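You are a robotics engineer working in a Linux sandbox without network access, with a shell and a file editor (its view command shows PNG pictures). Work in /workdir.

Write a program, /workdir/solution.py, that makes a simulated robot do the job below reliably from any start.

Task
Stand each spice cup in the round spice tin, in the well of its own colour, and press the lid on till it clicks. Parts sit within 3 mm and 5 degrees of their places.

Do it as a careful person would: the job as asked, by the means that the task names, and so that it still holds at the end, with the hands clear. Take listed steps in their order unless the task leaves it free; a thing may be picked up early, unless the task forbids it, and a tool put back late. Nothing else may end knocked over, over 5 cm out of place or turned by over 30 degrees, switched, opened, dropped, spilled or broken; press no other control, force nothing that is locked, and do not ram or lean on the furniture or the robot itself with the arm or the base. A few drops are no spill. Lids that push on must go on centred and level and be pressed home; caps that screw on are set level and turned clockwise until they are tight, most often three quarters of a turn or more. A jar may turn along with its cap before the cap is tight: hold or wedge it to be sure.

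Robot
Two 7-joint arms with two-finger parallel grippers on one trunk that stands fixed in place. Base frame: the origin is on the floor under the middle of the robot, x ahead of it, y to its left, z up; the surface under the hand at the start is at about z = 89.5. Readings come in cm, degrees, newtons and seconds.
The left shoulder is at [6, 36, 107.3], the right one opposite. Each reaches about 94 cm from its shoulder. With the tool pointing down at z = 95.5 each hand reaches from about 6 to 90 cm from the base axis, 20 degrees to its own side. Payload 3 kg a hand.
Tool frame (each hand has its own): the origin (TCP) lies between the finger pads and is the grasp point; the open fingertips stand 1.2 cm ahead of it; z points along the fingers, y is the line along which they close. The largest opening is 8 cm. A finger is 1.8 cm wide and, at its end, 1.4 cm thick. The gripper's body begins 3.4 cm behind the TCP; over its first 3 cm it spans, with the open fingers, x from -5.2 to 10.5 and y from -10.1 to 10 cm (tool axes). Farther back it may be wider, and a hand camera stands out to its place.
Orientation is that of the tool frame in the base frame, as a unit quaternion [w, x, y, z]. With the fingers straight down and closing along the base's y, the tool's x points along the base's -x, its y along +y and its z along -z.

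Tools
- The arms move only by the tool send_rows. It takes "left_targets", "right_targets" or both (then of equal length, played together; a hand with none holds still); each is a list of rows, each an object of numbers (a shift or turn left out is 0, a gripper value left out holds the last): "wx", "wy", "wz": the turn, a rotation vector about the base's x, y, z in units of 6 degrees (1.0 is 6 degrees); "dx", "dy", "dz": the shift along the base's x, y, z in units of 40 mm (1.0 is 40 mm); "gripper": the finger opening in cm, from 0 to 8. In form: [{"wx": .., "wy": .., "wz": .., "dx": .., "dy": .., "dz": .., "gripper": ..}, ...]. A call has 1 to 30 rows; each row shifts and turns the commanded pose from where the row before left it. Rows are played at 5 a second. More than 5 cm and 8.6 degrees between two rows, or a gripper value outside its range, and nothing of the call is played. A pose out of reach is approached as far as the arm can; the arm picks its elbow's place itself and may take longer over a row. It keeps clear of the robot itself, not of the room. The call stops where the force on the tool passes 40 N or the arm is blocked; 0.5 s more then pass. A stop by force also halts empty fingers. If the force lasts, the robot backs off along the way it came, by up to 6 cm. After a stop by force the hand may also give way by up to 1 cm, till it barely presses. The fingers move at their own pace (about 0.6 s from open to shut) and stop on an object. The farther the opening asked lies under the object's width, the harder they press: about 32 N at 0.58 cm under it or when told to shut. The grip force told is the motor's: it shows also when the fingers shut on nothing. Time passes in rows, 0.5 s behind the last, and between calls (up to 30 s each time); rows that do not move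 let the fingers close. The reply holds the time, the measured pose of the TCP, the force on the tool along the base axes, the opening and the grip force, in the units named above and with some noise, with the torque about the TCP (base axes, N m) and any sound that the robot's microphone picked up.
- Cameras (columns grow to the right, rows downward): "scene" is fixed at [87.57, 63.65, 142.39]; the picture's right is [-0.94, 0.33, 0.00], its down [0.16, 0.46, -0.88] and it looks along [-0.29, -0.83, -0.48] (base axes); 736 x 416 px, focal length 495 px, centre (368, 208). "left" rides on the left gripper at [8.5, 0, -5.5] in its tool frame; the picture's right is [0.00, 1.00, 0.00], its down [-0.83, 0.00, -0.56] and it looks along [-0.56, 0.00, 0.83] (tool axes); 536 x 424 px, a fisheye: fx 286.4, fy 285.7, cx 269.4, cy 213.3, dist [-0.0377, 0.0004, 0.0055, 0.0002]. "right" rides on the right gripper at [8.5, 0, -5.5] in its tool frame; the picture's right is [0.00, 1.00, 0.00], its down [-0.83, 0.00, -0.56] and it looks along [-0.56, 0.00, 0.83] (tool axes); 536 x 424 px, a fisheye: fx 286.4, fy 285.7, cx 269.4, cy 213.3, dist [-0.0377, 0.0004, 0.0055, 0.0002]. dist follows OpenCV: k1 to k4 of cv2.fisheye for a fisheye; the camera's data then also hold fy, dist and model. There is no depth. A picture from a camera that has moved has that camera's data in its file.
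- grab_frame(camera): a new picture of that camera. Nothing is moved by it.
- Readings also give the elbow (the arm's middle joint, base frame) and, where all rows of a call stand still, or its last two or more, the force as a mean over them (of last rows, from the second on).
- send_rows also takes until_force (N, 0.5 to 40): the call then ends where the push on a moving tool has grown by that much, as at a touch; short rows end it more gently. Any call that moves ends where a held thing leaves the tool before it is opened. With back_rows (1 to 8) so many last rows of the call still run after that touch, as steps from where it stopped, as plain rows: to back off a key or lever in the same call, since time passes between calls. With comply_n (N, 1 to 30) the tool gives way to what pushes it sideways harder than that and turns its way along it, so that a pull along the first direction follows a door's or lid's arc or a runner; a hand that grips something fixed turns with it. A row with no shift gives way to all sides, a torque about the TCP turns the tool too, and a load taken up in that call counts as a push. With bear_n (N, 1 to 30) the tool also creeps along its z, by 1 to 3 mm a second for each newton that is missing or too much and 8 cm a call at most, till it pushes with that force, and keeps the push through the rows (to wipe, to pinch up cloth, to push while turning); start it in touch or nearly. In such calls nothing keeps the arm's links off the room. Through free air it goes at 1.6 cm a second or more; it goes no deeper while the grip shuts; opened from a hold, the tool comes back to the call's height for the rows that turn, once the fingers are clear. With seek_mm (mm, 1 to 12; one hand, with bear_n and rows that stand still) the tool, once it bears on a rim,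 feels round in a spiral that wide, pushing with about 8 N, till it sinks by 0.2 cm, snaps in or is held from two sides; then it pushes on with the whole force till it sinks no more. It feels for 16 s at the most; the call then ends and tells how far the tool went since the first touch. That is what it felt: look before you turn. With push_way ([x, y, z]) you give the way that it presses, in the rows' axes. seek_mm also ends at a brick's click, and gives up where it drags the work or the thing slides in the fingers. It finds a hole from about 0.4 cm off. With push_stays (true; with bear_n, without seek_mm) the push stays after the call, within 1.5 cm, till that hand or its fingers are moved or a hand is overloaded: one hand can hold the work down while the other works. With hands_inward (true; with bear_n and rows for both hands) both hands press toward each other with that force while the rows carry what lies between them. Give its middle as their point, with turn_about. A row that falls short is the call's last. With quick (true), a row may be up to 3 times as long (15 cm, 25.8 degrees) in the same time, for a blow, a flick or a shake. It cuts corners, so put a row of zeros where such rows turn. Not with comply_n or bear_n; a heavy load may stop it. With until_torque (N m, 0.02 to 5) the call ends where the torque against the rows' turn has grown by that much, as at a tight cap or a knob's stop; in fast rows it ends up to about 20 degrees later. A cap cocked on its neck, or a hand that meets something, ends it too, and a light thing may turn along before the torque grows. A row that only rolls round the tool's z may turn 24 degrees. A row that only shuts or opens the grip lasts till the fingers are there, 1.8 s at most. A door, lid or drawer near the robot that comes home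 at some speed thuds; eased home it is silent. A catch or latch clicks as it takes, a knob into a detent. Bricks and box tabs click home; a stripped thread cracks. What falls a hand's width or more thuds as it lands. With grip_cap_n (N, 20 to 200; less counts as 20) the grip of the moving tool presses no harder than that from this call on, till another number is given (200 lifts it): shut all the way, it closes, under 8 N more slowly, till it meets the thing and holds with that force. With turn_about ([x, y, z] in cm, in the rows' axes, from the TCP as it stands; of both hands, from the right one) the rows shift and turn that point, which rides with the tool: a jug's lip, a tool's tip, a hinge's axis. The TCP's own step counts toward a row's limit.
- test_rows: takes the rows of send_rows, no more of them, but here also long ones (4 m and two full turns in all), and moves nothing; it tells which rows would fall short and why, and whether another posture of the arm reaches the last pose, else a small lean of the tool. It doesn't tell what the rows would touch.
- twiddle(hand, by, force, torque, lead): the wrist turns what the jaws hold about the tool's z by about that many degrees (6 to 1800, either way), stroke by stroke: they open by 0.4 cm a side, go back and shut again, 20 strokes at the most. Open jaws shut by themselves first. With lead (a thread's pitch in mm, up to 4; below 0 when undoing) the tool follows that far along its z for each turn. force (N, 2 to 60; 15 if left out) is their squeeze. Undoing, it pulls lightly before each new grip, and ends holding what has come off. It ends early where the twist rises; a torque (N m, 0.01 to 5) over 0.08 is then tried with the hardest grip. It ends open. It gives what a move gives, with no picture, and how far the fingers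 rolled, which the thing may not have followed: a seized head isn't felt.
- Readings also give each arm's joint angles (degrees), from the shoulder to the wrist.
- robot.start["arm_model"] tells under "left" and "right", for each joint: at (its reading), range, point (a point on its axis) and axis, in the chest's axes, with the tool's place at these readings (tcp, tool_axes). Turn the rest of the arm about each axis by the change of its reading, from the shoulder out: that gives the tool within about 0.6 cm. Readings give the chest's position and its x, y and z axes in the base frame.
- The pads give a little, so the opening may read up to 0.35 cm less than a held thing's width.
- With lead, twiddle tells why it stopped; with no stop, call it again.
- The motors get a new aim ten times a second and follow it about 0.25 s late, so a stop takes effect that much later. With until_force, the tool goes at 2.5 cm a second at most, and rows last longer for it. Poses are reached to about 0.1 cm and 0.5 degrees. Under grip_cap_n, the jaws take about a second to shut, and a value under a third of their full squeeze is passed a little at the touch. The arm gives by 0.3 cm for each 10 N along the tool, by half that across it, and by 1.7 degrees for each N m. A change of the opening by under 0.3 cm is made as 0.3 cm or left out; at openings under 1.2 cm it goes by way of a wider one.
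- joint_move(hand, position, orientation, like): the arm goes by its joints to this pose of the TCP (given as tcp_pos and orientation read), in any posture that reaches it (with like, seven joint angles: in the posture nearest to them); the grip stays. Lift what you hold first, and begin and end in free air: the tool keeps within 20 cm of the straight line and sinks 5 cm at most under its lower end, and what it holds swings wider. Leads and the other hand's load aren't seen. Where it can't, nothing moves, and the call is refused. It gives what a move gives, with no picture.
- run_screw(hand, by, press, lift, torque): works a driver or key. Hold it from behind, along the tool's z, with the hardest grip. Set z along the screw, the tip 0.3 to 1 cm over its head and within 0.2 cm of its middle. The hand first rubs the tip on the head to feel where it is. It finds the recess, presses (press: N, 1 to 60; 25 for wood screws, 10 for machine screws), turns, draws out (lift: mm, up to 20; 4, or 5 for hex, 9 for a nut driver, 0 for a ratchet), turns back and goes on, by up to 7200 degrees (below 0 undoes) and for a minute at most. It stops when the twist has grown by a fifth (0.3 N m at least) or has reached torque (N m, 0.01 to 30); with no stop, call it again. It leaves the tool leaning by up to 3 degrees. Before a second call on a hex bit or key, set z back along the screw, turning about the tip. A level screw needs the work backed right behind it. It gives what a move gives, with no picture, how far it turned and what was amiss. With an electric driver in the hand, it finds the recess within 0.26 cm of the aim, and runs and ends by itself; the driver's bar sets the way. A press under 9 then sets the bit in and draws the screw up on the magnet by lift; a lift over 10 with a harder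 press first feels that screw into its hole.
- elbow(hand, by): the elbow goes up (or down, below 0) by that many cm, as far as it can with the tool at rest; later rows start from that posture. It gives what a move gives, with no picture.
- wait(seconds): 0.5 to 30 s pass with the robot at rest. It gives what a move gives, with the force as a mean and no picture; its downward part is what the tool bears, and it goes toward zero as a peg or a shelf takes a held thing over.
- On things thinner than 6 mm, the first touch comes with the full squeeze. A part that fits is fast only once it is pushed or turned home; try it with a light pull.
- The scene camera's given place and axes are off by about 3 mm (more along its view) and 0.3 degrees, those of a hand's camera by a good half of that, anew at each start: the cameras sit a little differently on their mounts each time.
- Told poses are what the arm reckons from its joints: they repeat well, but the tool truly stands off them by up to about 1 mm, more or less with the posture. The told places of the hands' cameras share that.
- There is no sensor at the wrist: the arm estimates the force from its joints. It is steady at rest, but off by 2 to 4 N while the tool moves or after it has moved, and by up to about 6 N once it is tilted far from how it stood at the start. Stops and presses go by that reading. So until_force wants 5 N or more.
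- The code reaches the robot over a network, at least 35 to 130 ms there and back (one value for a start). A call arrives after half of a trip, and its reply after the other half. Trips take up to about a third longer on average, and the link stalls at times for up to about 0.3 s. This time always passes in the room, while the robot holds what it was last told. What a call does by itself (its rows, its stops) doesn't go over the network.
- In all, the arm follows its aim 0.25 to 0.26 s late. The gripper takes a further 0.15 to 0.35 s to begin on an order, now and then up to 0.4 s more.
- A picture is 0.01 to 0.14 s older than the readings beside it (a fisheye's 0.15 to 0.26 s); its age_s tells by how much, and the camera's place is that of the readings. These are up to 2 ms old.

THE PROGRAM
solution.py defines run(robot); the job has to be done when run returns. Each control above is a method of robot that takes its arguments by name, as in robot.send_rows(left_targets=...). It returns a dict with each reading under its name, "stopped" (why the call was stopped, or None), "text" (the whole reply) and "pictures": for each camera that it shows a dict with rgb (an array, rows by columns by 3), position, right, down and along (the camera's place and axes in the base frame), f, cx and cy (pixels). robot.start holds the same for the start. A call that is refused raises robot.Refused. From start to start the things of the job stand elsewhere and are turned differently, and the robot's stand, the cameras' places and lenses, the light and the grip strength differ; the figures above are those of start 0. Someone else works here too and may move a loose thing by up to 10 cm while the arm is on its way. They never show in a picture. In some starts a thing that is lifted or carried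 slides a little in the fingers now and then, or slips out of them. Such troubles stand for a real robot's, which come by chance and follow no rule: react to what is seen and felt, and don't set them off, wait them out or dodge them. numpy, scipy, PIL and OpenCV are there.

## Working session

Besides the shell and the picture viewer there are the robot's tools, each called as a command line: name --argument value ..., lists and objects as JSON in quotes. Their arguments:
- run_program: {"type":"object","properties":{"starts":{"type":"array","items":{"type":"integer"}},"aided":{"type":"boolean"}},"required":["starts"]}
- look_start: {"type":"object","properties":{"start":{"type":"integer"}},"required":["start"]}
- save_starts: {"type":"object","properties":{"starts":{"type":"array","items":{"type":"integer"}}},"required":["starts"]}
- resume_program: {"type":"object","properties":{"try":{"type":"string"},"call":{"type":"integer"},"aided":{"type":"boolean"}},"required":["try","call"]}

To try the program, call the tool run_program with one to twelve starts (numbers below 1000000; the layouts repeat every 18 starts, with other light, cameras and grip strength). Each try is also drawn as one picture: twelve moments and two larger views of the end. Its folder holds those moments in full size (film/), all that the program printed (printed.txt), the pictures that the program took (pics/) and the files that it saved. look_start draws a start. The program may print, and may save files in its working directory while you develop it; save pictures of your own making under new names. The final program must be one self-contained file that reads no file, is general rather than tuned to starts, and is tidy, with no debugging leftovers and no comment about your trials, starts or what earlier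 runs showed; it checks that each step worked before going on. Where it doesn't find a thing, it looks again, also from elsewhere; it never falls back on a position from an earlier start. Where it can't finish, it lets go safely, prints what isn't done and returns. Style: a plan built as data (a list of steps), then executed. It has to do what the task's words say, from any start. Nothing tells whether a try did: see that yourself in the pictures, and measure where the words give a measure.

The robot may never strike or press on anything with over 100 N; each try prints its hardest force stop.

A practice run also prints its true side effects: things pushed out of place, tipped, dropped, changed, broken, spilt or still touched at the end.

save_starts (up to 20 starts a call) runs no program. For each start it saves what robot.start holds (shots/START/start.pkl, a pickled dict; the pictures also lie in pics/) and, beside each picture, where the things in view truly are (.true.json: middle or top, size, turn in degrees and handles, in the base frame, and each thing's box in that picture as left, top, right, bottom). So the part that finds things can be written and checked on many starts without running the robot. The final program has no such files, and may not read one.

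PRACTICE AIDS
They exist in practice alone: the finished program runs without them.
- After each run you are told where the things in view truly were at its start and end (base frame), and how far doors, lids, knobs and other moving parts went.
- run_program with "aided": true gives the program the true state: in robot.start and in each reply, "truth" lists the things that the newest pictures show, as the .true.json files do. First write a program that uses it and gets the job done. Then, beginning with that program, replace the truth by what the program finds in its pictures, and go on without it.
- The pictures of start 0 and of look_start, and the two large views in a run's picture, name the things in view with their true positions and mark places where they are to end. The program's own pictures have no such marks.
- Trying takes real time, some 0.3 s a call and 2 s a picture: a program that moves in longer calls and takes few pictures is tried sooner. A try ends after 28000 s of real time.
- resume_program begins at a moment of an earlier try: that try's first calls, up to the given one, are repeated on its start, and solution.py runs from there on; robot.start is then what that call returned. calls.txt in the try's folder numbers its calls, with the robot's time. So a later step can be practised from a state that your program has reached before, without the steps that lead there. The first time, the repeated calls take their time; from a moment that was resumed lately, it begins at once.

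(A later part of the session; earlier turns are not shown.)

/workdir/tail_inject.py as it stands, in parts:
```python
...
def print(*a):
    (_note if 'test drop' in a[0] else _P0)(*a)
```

View /workdir/runs/025_start109/film.png

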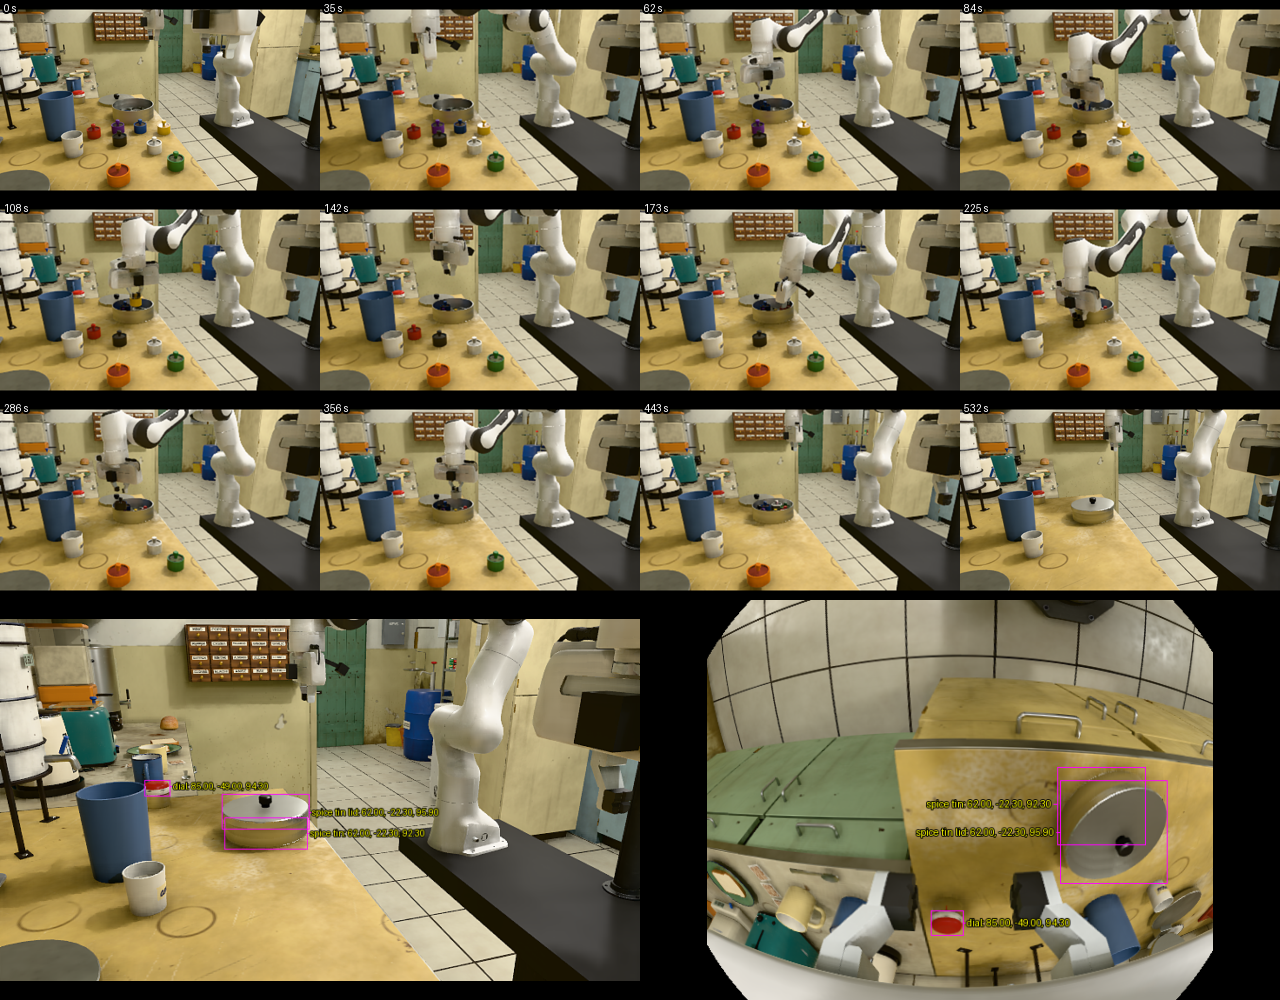

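run_program --starts '[120,121,122,123,124,125,2016,3007,4016,5009,6021,7030]'

```text
start 120: the program ran to its end; ended at 350 s after 161 calls; force stops 0; side effects: none; picture: runs/026_start120/film.png
truly, at the start (base frame, cm): spice tin middle [71.0, -10.5, 92.3], turned -90.0 degrees; turmeric cup middle [71.7, 15.8, 91.9], turned -43.0 degrees; chilli cup middle [80.1, 12.9, 91.9], turned 123.0 degrees; elachi cup middle [63.5, 12.7, 91.9], turned 105.0 degrees; salt cup middle [63.5, 30.1, 91.9], turned 149.0 degrees; jeera cup middle [62.4, 5.0, 91.9], turned -83.0 degrees; pepper cup middle [72.1, 5.7, 91.9], turned -12.0 degrees; cloves cup middle [86.7, -17.2, 91.9], turned -7.0 degrees; masala cup middle [80.8, 22.8, 91.9], turned -80.0 degrees; spice tin lid middle [68.5, -31.6, 91.5], turned 82.0 degrees; water jug middle [95.0, -4.3, 97.0], turned 90.0 degrees; cup of amasi starter middle [90.0, 13.0, 92.8], turned -90.0 degrees; dial middle [90.0, -39.0, 94.3], turned to 0.0 degrees (shut 0.0, open 355.0); fourth bench drawer middle [77.9, -21.3, 76.2], slid to 0.0 (shut 0.0, open 39.0); third bench drawer middle [77.9, 26.2, 76.2], slid to 0.0 (shut 0.0, open 39.0); kitchen timer middle [90.0, -39.0, 91.2], turned -90.0 degrees
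truly, at the end (base frame, cm): spice tin middle [71.1, -10.5, 92.3], turned -90.0 degrees; turmeric cup middle [77.0, -10.5, 92.3], turned -112.0 degrees; chilli cup middle [74.7, -5.9, 92.3], turned -167.0 degrees; elachi cup middle [69.8, -4.7, 92.3], turned 145.0 degrees; salt cup middle [65.9, -8.0, 92.3], turned 149.0 degrees; jeera cup middle [65.8, -13.0, 92.3], turned -124.0 degrees; pepper cup middle [69.8, -16.1, 92.3], turned 18.0 degrees; cloves cup middle [74.7, -15.1, 92.3], turned -87.0 degrees; masala cup middle [71.1, -10.5, 92.3], turned -80.0 degrees; spice tin lid middle [71.1, -10.5, 95.9], turned 82.0 degrees
truly, parts that move: dial turns from 0 (shut) to 355 (open) degrees: 0 at the start, 0 to 0 on the way, 0 at the end; fourth bench drawer slides from 0 (shut) to 390 (open) mm: 0 at the start, 0 to 0 on the way, 0 at the end; third bench drawer slides from 0 (shut) to 390 (open) mm: 0 at the start, 0 to 0 on the way, 0 at the end; roti press lid turns from 0 (shut) to 100 (open) degrees: 100 at the start, 100 to 100 on the way, 100 at the end; filter tap turns from 0 (shut) to 50 (open) degrees: -0 at the start, -0 to -0 on the way, -0 at the end; kitchen scale tare button slides from 0 (shut) to 2 (open) mm: -0 at the start, -0 to -0 on the way, -0 at the end
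Done: find the tin, its lid and the cups.
Done: stand the black cup in its well.
Done: stand the purple cup in its well.
Done: stand the blue cup in its well.
Done: stand the green cup in its well.
Done: stand the red cup in its well.
Done: stand the yellow cup in its well.
Done: stand the orange cup in its well.
Done: stand the white cup in its well.
Done: press the lid on till it clicks.
Done: make sure that the lid is home.
Done: take the hands away.

start 121: the program ran to its end; ended at 364 s after 165 calls; force stops 0; side effects: none; picture: runs/026_start121/film.png
truly, at the start (base frame, cm): spice tin middle [63.0, -20.2, 92.3], turned -87.0 degrees; turmeric cup middle [65.6, 20.9, 91.9], turned 18.0 degrees; chilli cup middle [79.0, -16.3, 91.9], turned -18.0 degrees; elachi cup middle [56.1, -2.2, 91.9], turned -122.0 degrees; salt cup middle [63.3, 10.2, 91.9], turned -16.0 degrees; jeera cup middle [55.6, 11.6, 91.9], turned -171.0 degrees; pepper cup middle [76.4, -4.0, 91.9], turned -41.0 degrees; cloves cup middle [67.9, -1.4, 91.9], turned 55.0 degrees; masala cup middle [72.8, 7.7, 91.9], turned -152.0 degrees; spice tin lid middle [65.4, -44.9, 91.5], turned 57.0 degrees; dial middle [85.0, -49.0, 94.3], turned to 0.0 degrees (shut 0.0, open 355.0); kitchen timer middle [85.0, -49.0, 91.2], turned -90.0 degrees; cup of amasi starter middle [85.0, 3.0, 92.8], turned -90.0 degrees
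truly, at the end (base frame, cm): spice tin middle [63.0, -20.2, 92.3], turned -87.0 degrees; chilli cup middle [66.5, -15.3, 92.3], turned 13.0 degrees; elachi cup middle [61.4, -14.5, 92.3], turned -121.0 degrees; salt cup middle [57.6, -17.8, 92.3], turned -16.0 degrees; pepper cup middle [62.1, -25.9, 92.3], turned -1.0 degrees; cloves cup middle [67.0, -24.5, 92.3], turned -45.0 degrees; masala cup middle [63.1, -20.1, 92.3], turned -153.0 degrees; spice tin lid middle [63.0, -20.2, 95.9], turned 57.0 degrees; dial middle [85.0, -49.0, 94.3], turned to 0.0 degrees (shut 0.0, open 355.0)
truly, parts that move: dial turns from 0 (shut) to 355 (open) degrees: 0 at the start, 0 to 0 on the way, 0 at the end; roti press lid turns from 0 (shut) to 100 (open) degrees: 100 at the start, 100 to 100 on the way, 100 at the end; third bench drawer slides from 0 (shut) to 390 (open) mm: 0 at the start, 0 to 0 on the way, 0 at the end; fourth bench drawer slides from 0 (shut) to 390 (open) mm: 0 at the start, 0 to 0 on the way, 0 at the end; filter tap turns from 0 (shut) to 50 (open) degrees: -0 at the start, -0 to -0 on the way, -0 at the end; kitchen scale tare button slides from 0 (shut) to 2 (open) mm: -0 at the start, -0 to -0 on the way, -0 at the end
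Done: find the tin, its lid and the cups.
Done: stand the red cup in its well.
Done: stand the purple cup in its well.
Done: stand the green cup in its well.
Done: stand the black cup in its well.
Done: stand the orange cup in its well.
Done: stand the white cup in its well.
Done: stand the blue cup in its well.
Done: stand the yellow cup in its well.
Done: press the lid on till it clicks.
Done: make sure that the lid is home.
Done: take the hands away.

start 122: the program ran to its end; ended at 520 s after 229 calls; force stops 0; side effects: none; picture: runs/026_start122/film.png
truly, at the start (base frame, cm): spice tin middle [70.9, -20.4, 92.3], turned 93.0 degrees; turmeric cup middle [66.1, 17.1, 91.9], turned 62.0 degrees; chilli cup middle [75.1, -2.7, 91.9], turned 164.0 degrees; elachi cup middle [78.0, 20.1, 91.9], turned -112.0 degrees; salt cup middle [63.3, 7.3, 91.9], turned -180.0 degrees; jeera cup middle [57.3, 16.3, 91.9], turned 122.0 degrees; pepper cup middle [56.5, -4.8, 91.9], turned -24.0 degrees; cloves cup middle [64.7, -3.1, 91.9], turned -81.0 degrees; masala cup middle [76.2, 7.3, 91.9], turned 162.0 degrees; spice tin lid middle [68.5, -43.7, 91.5], turned -68.0 degrees; cup of amasi starter middle [85.0, 3.0, 92.8], turned -90.0 degrees; third bench drawer middle [72.9, 16.2, 76.2], slid to 0.0 (shut 0.0, open 39.0)
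truly, at the end (base frame, cm): spice tin middle [70.9, -20.4, 92.3], turned 92.0 degrees; turmeric cup middle [65.0, -20.7, 92.3], turned 4.0 degrees; chilli cup middle [67.5, -25.2, 92.3], turned -166.0 degrees; elachi cup middle [72.4, -26.1, 92.3], turned -72.0 degrees; salt cup middle [76.3, -22.8, 92.3], turned 100.0 degrees; jeera cup middle [76.1, -17.8, 92.3], turned 114.0 degrees; pepper cup middle [72.0, -14.8, 92.3], turned -15.0 degrees; cloves cup middle [67.0, -16.0, 92.3], turned 10.0 degrees; masala cup middle [70.9, -20.5, 92.3], turned 157.0 degrees; spice tin lid middle [70.9, -20.4, 95.9], turned -70.0 degrees; dial middle [85.0, -49.0, 94.3], turned to 0.0 degrees (shut 0.0, open 355.0)
truly, parts that move: third bench drawer slides from 0 (shut) to 390 (open) mm: 0 at the start, 0 to 0 on the way, 0 at the end; dial turns from 0 (shut) to 355 (open) degrees: 0 at the start, 0 to 0 on the way, 0 at the end; roti press lid turns from 0 (shut) to 100 (open) degrees: 100 at the start, 100 to 100 on the way, 100 at the end; fourth bench drawer slides from 0 (shut) to 390 (open) mm: 0 at the start, 0 to 0 on the way, 0 at the end; filter tap turns from 0 (shut) to 50 (open) degrees: -0 at the start, -0 to -0 on the way, -0 at the end; kitchen scale tare button slides from 0 (shut) to 2 (open) mm: -0 at the start, -0 to -0 on the way, -0 at the end
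Done: find the tin, its lid and the cups.
Done: stand the red cup in its well.
Trying to stand the purple cup in its well: stopped in row 7 (right hand): the held thing left the tool.
Done: stand the purple cup in its well.
Done: stand the black cup in its well.
Done: stand the orange cup in its well.
Done: stand the white cup in its well.
Done: stand the yellow cup in its well.
Trying to stand the blue cup in its well: stopped in row 13 (right hand): the held thing left the tool.
Done: stand the blue cup in its well.
Done: stand the green cup in its well.
Trying to press the lid on till it clicks: the fingers don't hold the lid.
Done: press the lid on till it clicks.
Done: make sure that the lid is home.
Done: take the hands away.

start 123: the program ran to its end; ended at 443 s after 194 calls; force stops 0; side effects: none; picture: runs/026_start123/film.png
truly, at the start (base frame, cm): spice tin middle [71.0, -15.5, 92.3], turned -90.0 degrees; turmeric cup middle [73.0, -0.1, 91.9], turned -83.0 degrees; chilli cup middle [82.9, -1.9, 91.9], turned 158.0 degrees; elachi cup middle [78.8, 14.6, 91.9], turned 61.0 degrees; salt cup middle [61.0, 3.0, 91.9], turned 74.0 degrees; jeera cup middle [62.0, 16.1, 91.9], turned 176.0 degrees; pepper cup middle [70.2, 20.4, 91.9], turned -145.0 degrees; cloves cup middle [84.8, -14.0, 91.9], turned -116.0 degrees; masala cup middle [68.6, 7.1, 91.9], turned -90.0 degrees; spice tin lid middle [72.0, -37.9, 91.5], turned -17.0 degrees
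truly, at the end (base frame, cm): spice tin middle [71.0, -15.5, 92.3], turned -90.0 degrees; turmeric cup middle [76.9, -15.5, 92.3], turned -103.0 degrees; chilli cup middle [74.7, -11.0, 92.3], turned -152.0 degrees; elachi cup middle [69.7, -9.8, 92.3], turned 31.0 degrees; salt cup middle [65.8, -13.0, 92.3], turned 94.0 degrees; jeera cup middle [65.8, -18.1, 92.3], turned 162.0 degrees; pepper cup middle [69.8, -21.2, 92.3], turned -147.0 degrees; cloves cup middle [74.7, -20.1, 92.3], turned -156.0 degrees; masala cup middle [71.1, -15.5, 92.3], turned -91.0 degrees; spice tin lid middle [71.0, -15.5, 95.9], turned -17.0 degrees
truly, parts that move: third bench drawer slides from 0 (shut) to 390 (open) mm: 0 at the start, 0 to 0 on the way, 0 at the end; roti press lid turns from 0 (shut) to 100 (open) degrees: 100 at the start, 100 to 100 on the way, 100 at the end; dial turns from 0 (shut) to 355 (open) degrees: 0 at the start, 0 to 0 on the way, 0 at the end; fourth bench drawer slides from 0 (shut) to 390 (open) mm: 0 at the start, 0 to 0 on the way, 0 at the end; filter tap turns from 0 (shut) to 50 (open) degrees: -0 at the start, -0 to -0 on the way, -0 at the end; kitchen scale tare button slides from 0 (shut) to 2 (open) mm: -0 at the start, -0 to -0 on the way, -0 at the end
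Done: find the tin, its lid and the cups.
Done: stand the purple cup in its well.
Done: stand the yellow cup in its well.
Done: stand the red cup in its well.
Done: stand the white cup in its well.
Done: stand the orange cup in its well.
Done: stand the green cup in its well.
Trying to stand the blue cup in its well: the fingers don't hold the blue cup.
Done: stand the blue cup in its well.
Done: stand the black cup in its well.
Done: press the lid on till it clicks.
Done: make sure that the lid is home.
Done: take the hands away.

start 124: the program ran to its end; ended at 489 s after 213 calls; force stops 0; side effects: none; picture: runs/026_start124/film.png
truly, at the start (base frame, cm): spice tin middle [66.0, -15.5, 92.3], turned -90.0 degrees; turmeric cup middle [54.9, 21.7, 91.9], turned 130.0 degrees; chilli cup middle [78.7, -2.2, 91.9], turned -91.0 degrees; elachi cup middle [84.8, 16.1, 91.9], turned 50.0 degrees; salt cup middle [63.2, 5.7, 91.9], turned 120.0 degrees; jeera cup middle [64.1, 21.4, 91.9], turned -104.0 degrees; pepper cup middle [74.5, 6.0, 91.9], turned 66.0 degrees; cloves cup middle [60.5, -2.6, 91.9], turned 5.0 degrees; masala cup middle [74.0, 20.9, 91.9], turned -172.0 degrees; spice tin lid middle [68.7, -36.1, 91.5], turned 176.0 degrees; water jug middle [90.0, -9.3, 97.0], turned 90.0 degrees; dial middle [85.0, -44.0, 94.3], turned to 0.0 degrees (shut 0.0, open 355.0); filter tap middle [101.1, -30.0, 108.7], turned to -0.0 degrees (shut 0.0, open 50.0); kitchen timer middle [85.0, -44.0, 91.2], turned -90.0 degrees; fourth bench drawer middle [72.9, -26.3, 76.2], slid to 0.0 (shut 0.0, open 39.0); cup of amasi starter middle [85.0, 8.0, 92.8], turned -90.0 degrees
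truly, at the end (base frame, cm): spice tin middle [66.4, -15.6, 92.3], turned -91.0 degrees; chilli cup middle [70.1, -11.0, 92.3], turned -42.0 degrees; elachi cup middle [65.1, -9.8, 92.3], turned 39.0 degrees; salt cup middle [61.1, -12.9, 92.3], turned 149.0 degrees; jeera cup middle [61.1, -18.0, 92.3], turned -124.0 degrees; pepper cup middle [64.9, -21.2, 92.3], turned 84.0 degrees; cloves cup middle [69.9, -20.2, 92.3], turned -106.0 degrees; masala cup middle [66.3, -15.6, 92.3], turned -173.0 degrees; spice tin lid middle [66.4, -15.6, 95.9], turned -173.0 degrees; dial middle [85.0, -44.0, 94.3], turned to 0.0 degrees (shut 0.0, open 355.0)
truly, parts that move: dial turns from 0 (shut) to 355 (open) degrees: 0 at the start, 0 to 0 on the way, 0 at the end; filter tap turns from 0 (shut) to 50 (open) degrees: -0 at the start, -0 to -0 on the way, -0 at the end; fourth bench drawer slides from 0 (shut) to 390 (open) mm: 0 at the start, 0 to 0 on the way, 0 at the end; roti press lid turns from 0 (shut) to 100 (open) degrees: 100 at the start, 100 to 100 on the way, 100 at the end; third bench drawer slides from 0 (shut) to 390 (open) mm: 0 at the start, 0 to 0 on the way, 0 at the end; kitchen scale tare button slides from 0 (shut) to 2 (open) mm: -0 at the start, -0 to -0 on the way, -0 at the end
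Done: find the tin, its lid and the cups.
Trying to stand the purple cup in its well: stopped in row 7 (right hand): the held thing left the tool.
Done: stand the purple cup in its well.
Done: stand the red cup in its well.
Trying to stand the white cup in its well: stopped in row 6 (left hand): the held thing left the tool.
Done: stand the white cup in its well.
Done: stand the black cup in its well.
Trying to stand the green cup in its well: stopped in row 8 (left hand): the held thing left the tool.
Done: stand the green cup in its well.
Done: stand the blue cup in its well.
Done: stand the orange cup in its well.
Done: stand the yellow cup in its well.
Done: press the lid on till it clicks.
Done: make sure that the lid is home.
Done: take the hands away.

start 125: the program ran to its end; ended at 352 s after 161 calls; force stops 0; side effects: none; picture: runs/026_start125/film.png
truly, at the start (base frame, cm): spice tin middle [66.0, -10.5, 92.3], turned -90.0 degrees; turmeric cup middle [57.3, 6.0, 91.9], turned 65.0 degrees; chilli cup middle [65.5, 3.1, 91.9], turned 31.0 degrees; elachi cup middle [63.6, 18.4, 91.9], turned -4.0 degrees; salt cup middle [73.5, 5.3, 91.9], turned -106.0 degrees; jeera cup middle [59.7, 32.4, 91.9], turned 143.0 degrees; pepper cup middle [65.9, 10.5, 91.9], turned -85.0 degrees; cloves cup middle [80.8, 22.0, 91.9], turned -169.0 degrees; masala cup middle [72.0, 20.3, 91.9], turned 151.0 degrees; spice tin lid middle [67.6, -32.6, 91.5], turned 10.0 degrees; cup of amasi starter middle [85.0, 13.0, 92.8], turned -90.0 degrees; water jug middle [90.0, -4.3, 97.0], turned 90.0 degrees
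truly, at the end (base frame, cm): spice tin middle [66.0, -10.5, 92.3], turned -90.0 degrees; turmeric cup middle [71.9, -10.6, 92.3], turned 36.0 degrees; chilli cup middle [69.7, -6.0, 92.3], turned 31.0 degrees; elachi cup middle [64.8, -4.8, 92.3], turned -4.0 degrees; salt cup middle [60.7, -8.0, 92.3], turned -116.0 degrees; jeera cup middle [60.8, -13.1, 92.3], turned 153.0 degrees; pepper cup middle [64.6, -16.2, 92.3], turned -65.0 degrees; cloves cup middle [69.7, -15.2, 92.3], turned 171.0 degrees; masala cup middle [66.0, -10.6, 92.3], turned 131.0 degrees; spice tin lid middle [66.0, -10.5, 95.9], turned 10.0 degrees
truly, parts that move: roti press lid turns from 0 (shut) to 100 (open) degrees: 100 at the start, 100 to 100 on the way, 100 at the end; third bench drawer slides from 0 (shut) to 390 (open) mm: 0 at the start, 0 to 0 on the way, 0 at the end; dial turns from 0 (shut) to 355 (open) degrees: 0 at the start, 0 to 0 on the way, 0 at the end; filter tap turns from 0 (shut) to 50 (open) degrees: -0 at the start, -0 to -0 on the way, -0 at the end; fourth bench drawer slides from 0 (shut) to 390 (open) mm: 0 at the start, 0 to 0 on the way, 0 at the end; kitchen scale tare button slides from 0 (shut) to 2 (open) mm: -0 at the start, -0 to -0 on the way, -0 at the end
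Done: find the tin, its lid and the cups.
Done: stand the red cup in its well.
Done: stand the white cup in its well.
Done: stand the yellow cup in its well.
Done: stand the black cup in its well.
Done: stand the green cup in its well.
Done: stand the orange cup in its well.
Done: stand the purple cup in its well.
Done: stand the blue cup in its well.
Done: press the lid on till it clicks.
Done: make sure that the lid is home.
Done: take the hands away.

start 2016: the program ran to its end; ended at 371 s after 171 calls; force stops 0; side effects: none; picture: runs/026_start2016/film.png
truly, at the start (base frame, cm): spice tin middle [73.9, -26.9, 92.3], turned 170.0 degrees; turmeric cup middle [71.4, 15.7, 91.9], turned 108.0 degrees; chilli cup middle [76.9, -10.3, 91.9], turned -35.0 degrees; elachi cup middle [66.8, -10.4, 91.9], turned 87.0 degrees; salt cup middle [75.1, -0.5, 91.9], turned 48.0 degrees; jeera cup middle [59.8, -9.6, 91.9], turned -163.0 degrees; pepper cup middle [87.3, 12.8, 91.9], turned -55.0 degrees; cloves cup middle [61.3, -0.1, 91.9], turned -108.0 degrees; masala cup middle [61.0, 10.1, 91.9], turned -82.0 degrees; spice tin lid middle [73.5, -50.5, 91.5], turned 18.0 degrees
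truly, at the end (base frame, cm): spice tin middle [73.9, -26.9, 92.3], turned 171.0 degrees; turmeric cup middle [73.0, -32.7, 92.3], turned 129.0 degrees; chilli cup middle [77.8, -31.3, 92.3], turned -125.0 degrees; elachi cup middle [79.8, -26.6, 92.3], turned 67.0 degrees; salt cup middle [77.4, -22.1, 92.3], turned 48.0 degrees; jeera cup middle [72.3, -21.3, 92.3], turned -113.0 degrees; pepper cup middle [68.6, -24.8, 92.3], turned -105.0 degrees; cloves cup middle [68.9, -29.8, 92.3], turned -128.0 degrees; masala cup middle [74.0, -26.9, 92.3], turned -91.0 degrees; spice tin lid middle [73.9, -26.9, 95.9], turned 18.0 degrees
truly, parts that move: third bench drawer slides from 0 (shut) to 390 (open) mm: 0 at the start, 0 to 0 on the way, 0 at the end; roti press lid turns from 0 (shut) to 100 (open) degrees: 100 at the start, 100 to 100 on the way, 100 at the end; dial turns from 0 (shut) to 355 (open) degrees: 0 at the start, 0 to 0 on the way, 0 at the end; fourth bench drawer slides from 0 (shut) to 390 (open) mm: 0 at the start, 0 to 0 on the way, 0 at the end; filter tap turns from 0 (shut) to 50 (open) degrees: -0 at the start, -0 to -0 on the way, -0 at the end; kitchen scale tare button slides from 0 (shut) to 2 (open) mm: -0 at the start, -0 to -0 on the way, -0 at the end
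Done: find the tin, its lid and the cups.
Done: stand the red cup in its well.
Done: stand the green cup in its well.
Done: stand the blue cup in its well.
Done: stand the white cup in its well.
Done: stand the purple cup in its well.
Done: stand the orange cup in its well.
Done: stand the black cup in its well.
Done: stand the yellow cup in its well.
Done: press the lid on till it clicks.
Done: make sure that the lid is home.
Done: take the hands away.

start 3007: the program ran to its end; ended at 358 s after 169 calls; force stops 0; side effects: none; picture: runs/026_start3007/film.png
truly, at the start (base frame, cm): spice tin middle [62.0, -22.2, 92.3], turned 0.0 degrees; turmeric cup middle [54.4, -2.9, 91.9], turned -141.0 degrees; chilli cup middle [78.8, -7.1, 91.9], turned -65.0 degrees; elachi cup middle [57.9, 18.8, 91.9], turned -121.0 degrees; salt cup middle [61.2, 8.8, 91.9], turned -102.0 degrees; jeera cup middle [62.4, -6.4, 91.9], turned -107.0 degrees; pepper cup middle [70.8, 0.9, 91.9], turned 68.0 degrees; cloves cup middle [70.3, -8.3, 91.9], turned 39.0 degrees; masala cup middle [73.6, 19.9, 91.9], turned -91.0 degrees; spice tin lid middle [66.3, -45.1, 91.5], turned 102.0 degrees; cup of amasi starter middle [85.0, 3.0, 92.8], turned -90.0 degrees; third bench drawer middle [72.9, 16.2, 76.2], slid to 0.0 (shut 0.0, open 39.0); water jug middle [90.0, -14.3, 97.0], turned 90.0 degrees
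truly, at the end (base frame, cm): spice tin middle [62.0, -22.3, 92.3], turned 0.0 degrees; turmeric cup middle [62.1, -16.4, 92.3], turned -131.0 degrees; chilli cup middle [57.5, -18.6, 92.3], turned -106.0 degrees; elachi cup middle [56.3, -23.6, 92.3], turned -151.0 degrees; salt cup middle [59.4, -27.5, 92.3], turned -112.0 degrees; jeera cup middle [64.5, -27.5, 92.3], turned -47.0 degrees; pepper cup middle [67.7, -23.7, 92.3], turned 37.0 degrees; cloves cup middle [66.6, -18.7, 92.3], turned 39.0 degrees; masala cup middle [62.1, -22.3, 92.3], turned -97.0 degrees; spice tin lid middle [62.0, -22.3, 95.9], turned 102.0 degrees; dial middle [85.0, -49.0, 94.3], turned to 0.0 degrees (shut 0.0, open 355.0)
truly, parts that move: third bench drawer slides from 0 (shut) to 390 (open) mm: 0 at the start, 0 to 0 on the way, 0 at the end; dial turns from 0 (shut) to 355 (open) degrees: 0 at the start, 0 to 0 on the way, 0 at the end; roti press lid turns from 0 (shut) to 100 (open) degrees: 100 at the start, 100 to 100 on the way, 100 at the end; fourth bench drawer slides from 0 (shut) to 390 (open) mm: 0 at the start, 0 to 0 on the way, 0 at the end; filter tap turns from 0 (shut) to 50 (open) degrees: -0 at the start, -0 to -0 on the way, -0 at the end; kitchen scale tare button slides from 0 (shut) to 2 (open) mm: -0 at the start, -0 to -0 on the way, -0 at the end
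Done: find the tin, its lid and the cups.
Done: stand the blue cup in its well.
Done: stand the purple cup in its well.
Done: stand the yellow cup in its well.
Done: stand the red cup in its well.
Done: stand the black cup in its well.
Done: stand the white cup in its well.
Done: stand the green cup in its well.
Done: stand the orange cup in its well.
Done: press the lid on till it clicks.
Done: make sure that the lid is home.
Done: take the hands away.

start 4016: the program ran to its end; ended at 324 s after 157 calls; force stops 0; side effects: none; picture: runs/026_start4016/film.png
truly, at the start (base frame, cm): spice tin middle [64.4, -26.1, 92.3], turned -88.0 degrees; turmeric cup middle [55.7, 5.7, 91.9], turned -91.0 degrees; chilli cup middle [78.2, -24.0, 91.9], turned -156.0 degrees; elachi cup middle [67.5, -7.2, 91.9], turned -72.0 degrees; salt cup middle [54.9, 16.1, 91.9], turned 147.0 degrees; jeera cup middle [75.9, -12.2, 91.9], turned -113.0 degrees; pepper cup middle [74.3, 13.3, 91.9], turned -125.0 degrees; cloves cup middle [56.8, -9.8, 91.9], turned 162.0 degrees; masala cup middle [66.3, 2.4, 91.9], turned -21.0 degrees; spice tin lid middle [65.8, -49.8, 91.5], turned 42.0 degrees; cup of amasi starter middle [85.0, -2.0, 92.8], turned -90.0 degrees; water jug middle [90.0, -19.3, 97.0], turned 90.0 degrees; third bench drawer middle [72.9, 11.2, 76.2], slid to 0.0 (shut 0.0, open 39.0); fourth bench drawer middle [72.9, -36.3, 76.2], slid to 0.0 (shut 0.0, open 39.0); dial middle [85.0, -54.0, 94.3], turned to 0.0 degrees (shut 0.0, open 355.0)
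truly, at the end (base frame, cm): spice tin middle [64.5, -26.1, 92.3], turned -88.0 degrees; turmeric cup middle [70.3, -25.9, 92.3], turned -131.0 degrees; chilli cup middle [68.0, -21.4, 92.3], turned -136.0 degrees; elachi cup middle [63.0, -20.4, 92.3], turned -52.0 degrees; salt cup middle [59.2, -23.7, 92.3], turned 97.0 degrees; jeera cup middle [59.3, -28.8, 92.3], turned -103.0 degrees; pepper cup middle [63.3, -31.8, 92.3], turned -95.0 degrees; cloves cup middle [68.3, -30.6, 92.3], turned 61.0 degrees; masala cup middle [64.4, -26.1, 92.3], turned -21.0 degrees; spice tin lid middle [64.5, -26.1, 95.9], turned 41.0 degrees
truly, parts that move: third bench drawer slides from 0 (shut) to 390 (open) mm: 0 at the start, 0 to 0 on the way, 0 at the end; fourth bench drawer slides from 0 (shut) to 390 (open) mm: 0 at the start, 0 to 0 on the way, 0 at the end; dial turns from 0 (shut) to 355 (open) degrees: 0 at the start, 0 to 0 on the way, 0 at the end; roti press lid turns from 0 (shut) to 100 (open) degrees: 100 at the start, 100 to 100 on the way, 100 at the end; filter tap turns from 0 (shut) to 50 (open) degrees: -0 at the start, -0 to -0 on the way, -0 at the end
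Done: find the tin, its lid and the cups.
Done: stand the red cup in its well.
Done: stand the purple cup in its well.
Done: stand the blue cup in its well.
Done: stand the green cup in its well.
Done: stand the orange cup in its well.
Done: stand the yellow cup in its well.
Done: stand the black cup in its well.
Done: stand the white cup in its well.
Done: press the lid on till it clicks.
Done: make sure that the lid is home.
Done: take the hands away.

start 5009: the program ran to its end; ended at 368 s after 167 calls; force stops 0; side effects: none; picture: runs/026_start5009/film.png
truly, at the start (base frame, cm): spice tin middle [67.6, -10.0, 92.3], turned -93.0 degrees; turmeric cup middle [63.5, 19.1, 91.9], turned -90.0 degrees; chilli cup middle [59.5, 10.4, 91.9], turned 42.0 degrees; elachi cup middle [73.5, 16.9, 91.9], turned -7.0 degrees; salt cup middle [78.9, 29.8, 91.9], turned 86.0 degrees; jeera cup middle [61.5, 3.3, 91.9], turned -91.0 degrees; pepper cup middle [69.3, 30.4, 91.9], turned 117.0 degrees; cloves cup middle [82.5, -1.6, 91.9], turned 70.0 degrees; masala cup middle [80.5, 8.8, 91.9], turned 159.0 degrees; spice tin lid middle [69.0, -32.7, 91.5], turned -174.0 degrees; dial middle [90.0, -39.0, 94.3], turned to 0.0 degrees (shut 0.0, open 355.0); kitchen timer middle [90.0, -39.0, 91.2], turned -90.0 degrees
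truly, at the end (base frame, cm): spice tin middle [67.6, -10.0, 92.3], turned -93.0 degrees; turmeric cup middle [73.5, -10.4, 92.3], turned -130.0 degrees; chilli cup middle [71.5, -5.7, 92.3], turned 32.0 degrees; elachi cup middle [66.5, -4.3, 92.3], turned -37.0 degrees; salt cup middle [62.5, -7.3, 92.3], turned 96.0 degrees; jeera cup middle [62.3, -12.4, 92.3], turned -131.0 degrees; pepper cup middle [66.1, -15.7, 92.3], turned 67.0 degrees; cloves cup middle [71.1, -14.8, 92.3], turned -10.0 degrees; masala cup middle [67.7, -10.1, 92.3], turned 159.0 degrees; spice tin lid middle [67.6, -10.0, 95.9], turned -173.0 degrees
truly, parts that move: dial turns from 0 (shut) to 355 (open) degrees: 0 at the start, 0 to 0 on the way, 0 at the end; third bench drawer slides from 0 (shut) to 390 (open) mm: 0 at the start, 0 to 0 on the way, 0 at the end; roti press lid turns from 0 (shut) to 100 (open) degrees: 100 at the start, 100 to 100 on the way, 100 at the end; fourth bench drawer slides from 0 (shut) to 390 (open) mm: 0 at the start, 0 to 0 on the way, 0 at the end; filter tap turns from 0 (shut) to 50 (open) degrees: -0 at the start, -0 to -0 on the way, -0 at the end; kitchen scale tare button slides from 0 (shut) to 2 (open) mm: -0 at the start, -0 to -0 on the way, -0 at the end
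Done: find the tin, its lid and the cups.
Done: stand the blue cup in its well.
Done: stand the purple cup in its well.
Done: stand the red cup in its well.
Done: stand the orange cup in its well.
Done: stand the green cup in its well.
Done: stand the yellow cup in its well.
Done: stand the black cup in its well.
Done: stand the white cup in its well.
Done: press the lid on till it clicks.
Done: make sure that the lid is home.
Done: take the hands away.

start 6021: the program ran to its end; ended at 499 s after 214 calls; force stops 0; side effects: none; picture: runs/026_start6021/film.png
truly, at the start (base frame, cm): spice tin middle [76.0, -10.5, 92.3], turned -90.0 degrees; turmeric cup middle [62.0, -2.8, 91.9], turned -20.0 degrees; chilli cup middle [78.5, 16.1, 91.9], turned 142.0 degrees; elachi cup middle [75.5, 24.5, 91.9], turned -179.0 degrees; salt cup middle [67.3, 25.9, 91.9], turned -144.0 degrees; jeera cup middle [66.7, 5.8, 91.9], turned -53.0 degrees; pepper cup middle [86.7, 4.9, 91.9], turned -167.0 degrees; cloves cup middle [76.4, 7.7, 91.9], turned -106.0 degrees; masala cup middle [86.2, 30.4, 91.9], turned -48.0 degrees; spice tin lid middle [73.8, -31.6, 91.5], turned 79.0 degrees
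truly, at the end (base frame, cm): spice tin middle [76.0, -10.5, 92.3], turned -90.0 degrees; turmeric cup middle [81.8, -10.5, 92.3], turned -70.0 degrees; chilli cup middle [79.7, -6.0, 92.3], turned 153.0 degrees; elachi cup middle [74.7, -4.8, 92.3], turned 131.0 degrees; salt cup middle [70.8, -8.0, 92.3], turned -144.0 degrees; jeera cup middle [70.8, -13.0, 92.3], turned -53.0 degrees; pepper cup middle [74.7, -16.3, 92.3], turned -157.0 degrees; cloves cup middle [79.6, -15.1, 92.3], turned -14.0 degrees; masala cup middle [76.1, -10.5, 92.3], turned -48.0 degrees; spice tin lid middle [76.0, -10.5, 95.9], turned 79.0 degrees
truly, parts that move: third bench drawer slides from 0 (shut) to 390 (open) mm: 0 at the start, 0 to 0 on the way, 0 at the end; dial turns from 0 (shut) to 355 (open) degrees: 0 at the start, 0 to 0 on the way, 0 at the end; filter tap turns from 0 (shut) to 50 (open) degrees: -0 at the start, -0 to -0 on the way, -0 at the end; fourth bench drawer slides from 0 (shut) to 390 (open) mm: 0 at the start, 0 to 0 on the way, 0 at the end; kitchen scale tare button slides from 0 (shut) to 2 (open) mm: -0 at the start, -0 to -0 on the way, -0 at the end; roti press lid turns from 0 (shut) to 100 (open) degrees: 100 at the start, 100 to 100 on the way, 100 at the end
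Done: find the tin, its lid and the cups.
Done: stand the yellow cup in its well.
Trying to stand the purple cup in its well: the fingers don't hold the purple cup.
Done: stand the purple cup in its well.
Done: stand the black cup in its well.
Done: stand the blue cup in its well.
Done: stand the red cup in its well.
Done: stand the green cup in its well.
Done: stand the white cup in its well.
Done: stand the orange cup in its well.
Done: press the lid on till it clicks.
Done: make sure that the lid is home.
Done: take the hands away.

start 7030: the program ran to its end; ended at 365 s after 171 calls; force stops 0; side effects: none; picture: runs/026_start7030/film.png
truly, at the start (base frame, cm): spice tin middle [67.2, -24.3, 92.3], turned -90.0 degrees; turmeric cup middle [58.8, 3.3, 91.9], turned -32.0 degrees; chilli cup middle [80.6, -21.8, 91.9], turned -163.0 degrees; elachi cup middle [62.4, -3.8, 91.9], turned -90.0 degrees; salt cup middle [62.2, 12.8, 91.9], turned -124.0 degrees; jeera cup middle [65.0, -10.3, 91.9], turned -89.0 degrees; pepper cup middle [74.0, -11.0, 91.9], turned -75.0 degrees; cloves cup middle [79.5, 12.9, 91.9], turned -27.0 degrees; masala cup middle [73.1, 3.7, 91.9], turned -88.0 degrees; spice tin lid middle [70.3, -49.8, 91.5], turned 55.0 degrees; cup of amasi starter middle [90.0, -2.0, 92.8], turned -90.0 degrees; water jug middle [95.0, -19.3, 97.0], turned 90.0 degrees; fourth bench drawer middle [77.9, -36.3, 76.2], slid to 0.0 (shut 0.0, open 39.0); third bench drawer middle [77.9, 11.2, 76.2], slid to 0.0 (shut 0.0, open 39.0)
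truly, at the end (base frame, cm): spice tin middle [67.2, -24.3, 92.3], turned -90.0 degrees; turmeric cup middle [73.0, -24.4, 92.3], turned -102.0 degrees; chilli cup middle [70.9, -19.8, 92.3], turned -143.0 degrees; elachi cup middle [66.0, -18.6, 92.3], turned -70.0 degrees; salt cup middle [61.9, -21.8, 92.3], turned -164.0 degrees; jeera cup middle [62.0, -26.9, 92.3], turned -98.0 degrees; pepper cup middle [65.9, -30.0, 92.3], turned -66.0 degrees; cloves cup middle [70.8, -29.0, 92.3], turned -97.0 degrees; masala cup middle [67.2, -24.3, 92.3], turned -88.0 degrees; spice tin lid middle [67.2, -24.3, 95.9], turned 54.0 degrees
truly, parts that move: fourth bench drawer slides from 0 (shut) to 390 (open) mm: 0 at the start, 0 to 0 on the way, 0 at the end; third bench drawer slides from 0 (shut) to 390 (open) mm: 0 at the start, 0 to 0 on the way, 0 at the end; roti press lid turns from 0 (shut) to 100 (open) degrees: 100 at the start, 100 to 100 on the way, 100 at the end; dial turns from 0 (shut) to 355 (open) degrees: 0 at the start, 0 to 0 on the way, 0 at the end; filter tap turns from 0 (shut) to 50 (open) degrees: -0 at the start, -0 to -0 on the way, -0 at the end
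Done: find the tin, its lid and the cups.
Done: stand the red cup in its well.
Done: stand the blue cup in its well.
Done: stand the black cup in its well.
Done: stand the green cup in its well.
Done: stand the orange cup in its well.
Done: stand the yellow cup in its well.
Done: stand the white cup in its well.
Done: stand the purple cup in its well.
Done: press the lid on till it clicks.
Done: make sure that the lid is home.
Done: take the hands away.
```

```bash
cd /workdir; for s in 121 124; do ls runs/026_start$s/pics | grep png | tail -8 | tr '\n' ' '; echo; ls runs/026_start$s/pics | grep png | head -5 | tr '\n' ' '; echo; done; cat > measure2.py <<'E'
import numpy as np
D={120:"71.1 -10.5 -90 77.0 -10.5 74.7 -5.9 69.8 -4.7 65.9 -8.0 65.8 -13.0 69.8 -16.1 74.7 -15.1 71.1 -10.5 71.1 -10.5",
121:"63.0 -20.2 -87 nan nan 66.5 -15.3 61.4 -14.5 57.6 -17.8 nan nan 62.1 -25.9 67.0 -24.5 63.1 -20.1 63.0 -20.2",
122:"70.9 -20.4 92 65.0 -20.7 67.5 -25.2 72.4 -26.1 76.3 -22.8 76.1 -17.8 72.0 -14.8 67.0 -16.0 70.9 -20.5 70.9 -20.4",
123:"71.0 -15.5 -90 76.9 -15.5 74.7 -11.0 69.7 -9.8 65.8 -13.0 65.8 -18.1 69.8 -21.2 74.7 -20.1 71.1 -15.5 71.0 -15.5",
124:"66.4 -15.6 -91 nan nan 70.1 -11.0 65.1 -9.8 61.1 -12.9 61.1 -18.0 64.9 -21.2 69.9 -20.2 66.3 -15.6 66.4 -15.6",
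125:"66.0 -10.5 -90 71.9 -10.6 69.7 -6.0 64.8 -4.8 60.7 -8.0 60.8 -13.1 64.6 -16.2 69.7 -15.2 66.0 -10.6 66.0 -10.5",
2016:"73.9 -26.9 171 73.0 -32.7 77.8 -31.3 79.8 -26.6 77.4 -22.1 72.3 -21.3 68.6 -24.8 68.9 -29.8 74.0 -26.9 73.9 -26.9",
3007:"62.0 -22.3 0 62.1 -16.4 57.5 -18.6 56.3 -23.6 59.4 -27.5 64.5 -27.5 67.7 -23.7 66.6 -18.7 62.1 -22.3 62.0 -22.3",
4016:"64.5 -26.1 -88 70.3 -25.9 68.0 -21.4 63.0 -20.4 59.2 -23.7 59.3 -28.8 63.3 -31.8 68.3 -30.6 64.4 -26.1 64.5 -26.1",
5009:"67.6 -10.0 -93 73.5 -10.4 71.5 -5.7 66.5 -4.3 62.5 -7.3 62.3 -12.4 66.1 -15.7 71.1 -14.8 67.7 -10.1 67.6 -10.0",
6021:"76.0 -10.5 -90 81.8 -10.5 79.7 -6.0 74.7 -4.8 70.8 -8.0 70.8 -13.0 74.7 -16.3 79.6 -15.1 76.1 -10.5 76.0 -10.5",
7030:"67.2 -24.3 -90 73.0 -24.4 70.9 -19.8 66.0 -18.6 61.9 -21.8 62.0 -26.9 65.9 -30.0 70.8 -29.0 67.2 -24.3 67.2 -24.3"}
for k,s in D.items():
    v=np.array(s.split(),float); c=v[:2]; a=np.radians(v[2]+90+np.arange(7)*360/7)
    W=np.vstack([c+5.85*np.c_[np.cos(a),np.sin(a)],c,c])
    print(k,np.round(10*np.linalg.norm(v[3:].reshape(-1,2)-W,axis=1),1))
E
python measure2.py; grep -c "left the tool" runs/02[56]_start*/printed.txt | awk -F: '{s+=$2; n+=($2>0)} END{print "slips",s,"in",n}'; grep -c "don't hold" runs/02[56]_start*/printed.txt | awk -F: '{s+=$2; n+=($2>0)} END{print "nohold",s,"in",n}'; grep -h Trying runs/02[56]_start*/printed.txt | grep -v "left the tool\|don't hold"; grep -l Trying runs/02[56]_start*/printed.txt | wc -l; md5sum solution.py runs/02[56]_start*/solution.py | cut -c1-32 | sort | uniq -c
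```

```text
165_right.png 172_right.png 175_right.png 183_right.png 187_right.png 190_right.png 193_right.png 197_right.png 
000_left.png 000_right.png 000_scene.png 004_left.png 006_left.png 
217_right.png 224_right.png 227_right.png 235_right.png 239_right.png 241_right.png 245_right.png 249_right.png 
000_left.png 000_right.png 000_scene.png 004_left.png 006_left.png 
120 [0.5 0.5 1.  0.8 0.5 1.  0.5 0.  0. ]
121 [nan 1.7 0.7 1.4 nan 1.2 1.4 1.4 0. ]
122 [1.1 1.3 0.5 0.6 1.2 1.5 1.  1.  0. ]
123 [0.5 0.9 0.  0.8 0.9 1.  0.6 1.  0. ]
124 [nan 0.9 1.2 1.  0.5 1.3 0.8 1.  0. ]
125 [1.1 0.9 1.  0.5 0.9 1.  1.4 1.  0. ]
2016 [0.3 0.9 1.1 1.7 0.8 1.5 0.9 1.  0. ]
3007 [1.1 0.9 0.  0.9 0.8 1.  0.5 1.  0. ]
4016 [0.5 0.1 0.5 0.7 0.3 1.1 0.6 1.  0. ]
5009 [1.1 0.8 1.2 1.1 1.7 1.2 1.1 1.4 0. ]
6021 [0.5 0.9 0.  0.8 0.8 1.  0.5 1.  0. ]
7030 [1.1 0.9 1.  0.5 0.9 0.  1.3 0.  0. ]
slips 18 in 9
nohold 5 in 5
13
     25 239469f2c1d78828efb47aa30812374f
```

```bash
cd /workdir; python - <<'E'
import cv2,numpy as np
f=['runs/026_start121/pics/175_right.png','runs/026_start121/pics/183_right.png','runs/026_start124/pics/227_right.png','runs/026_start124/pics/235_right.png']
ims=[np.clip((cv2.imread(p)/255.)**.7*255,0,255).astype(np.uint8) for p in f]
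cv2.imwrite('view/show.png',cv2.resize(np.vstack([np.hstack(ims[:2]),np.hstack(ims[2:])]),None,fx=1.25,fy=1.25,interpolation=cv2.INTER_CUBIC))
E
```

```text
(no output)
```

View /workdir/view/show.png

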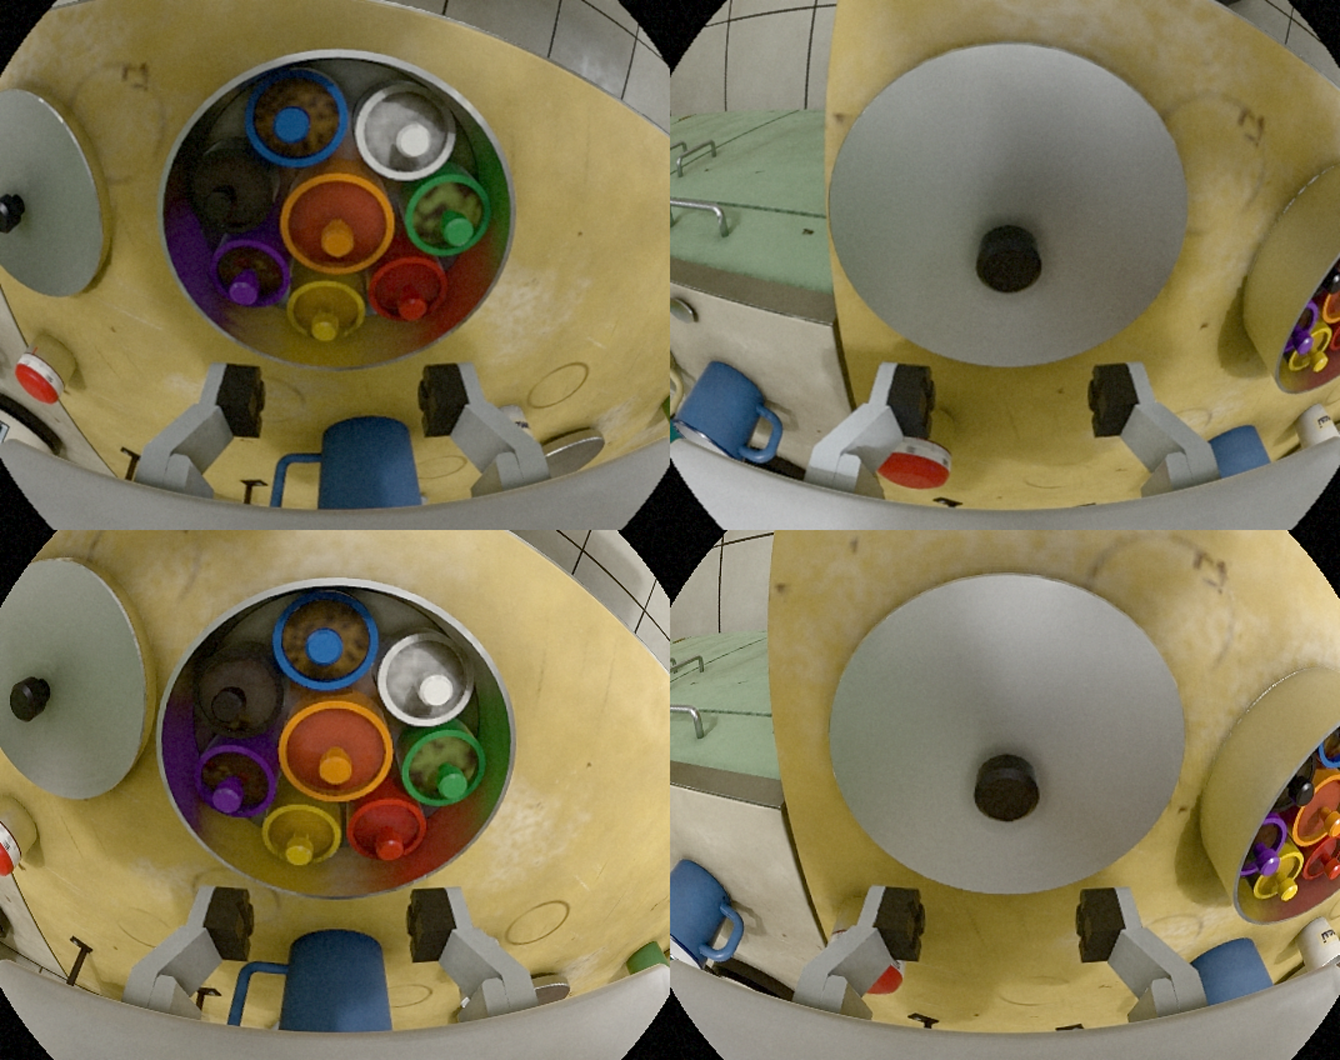

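```bash
cd /workdir; grep -n -i "debug\|truth\|pickle\|import os\|traceback\|trial\|start [0-9]\|TODO" solution.py; grep -n "print(" solution.py; grep -n "^import\|^from" solution.py; awk 'length>120' solution.py | wc -l; md5sum solution.py
```

```text
1680:        print(f"Trying to {goal}: {setback}.")
1704:            print(f"Done: {step.goal}.")
1716:        print(f"NOT DONE: {step.goal}.")
9:import re
10:from collections import Counter, namedtuple
11:from contextlib import suppress
12:from dataclasses import dataclass, replace
13:from functools import cached_property, lru_cache, partial
14:from itertools import product, takewhile
16:import cv2
17:import numpy as np
18:from scipy import ndimage
19:from scipy.optimize import linear_sum_assignment
20:from scipy.spatial.transform import Rotation
0
239469f2c1d78828efb47aa30812374f  solution.py
```

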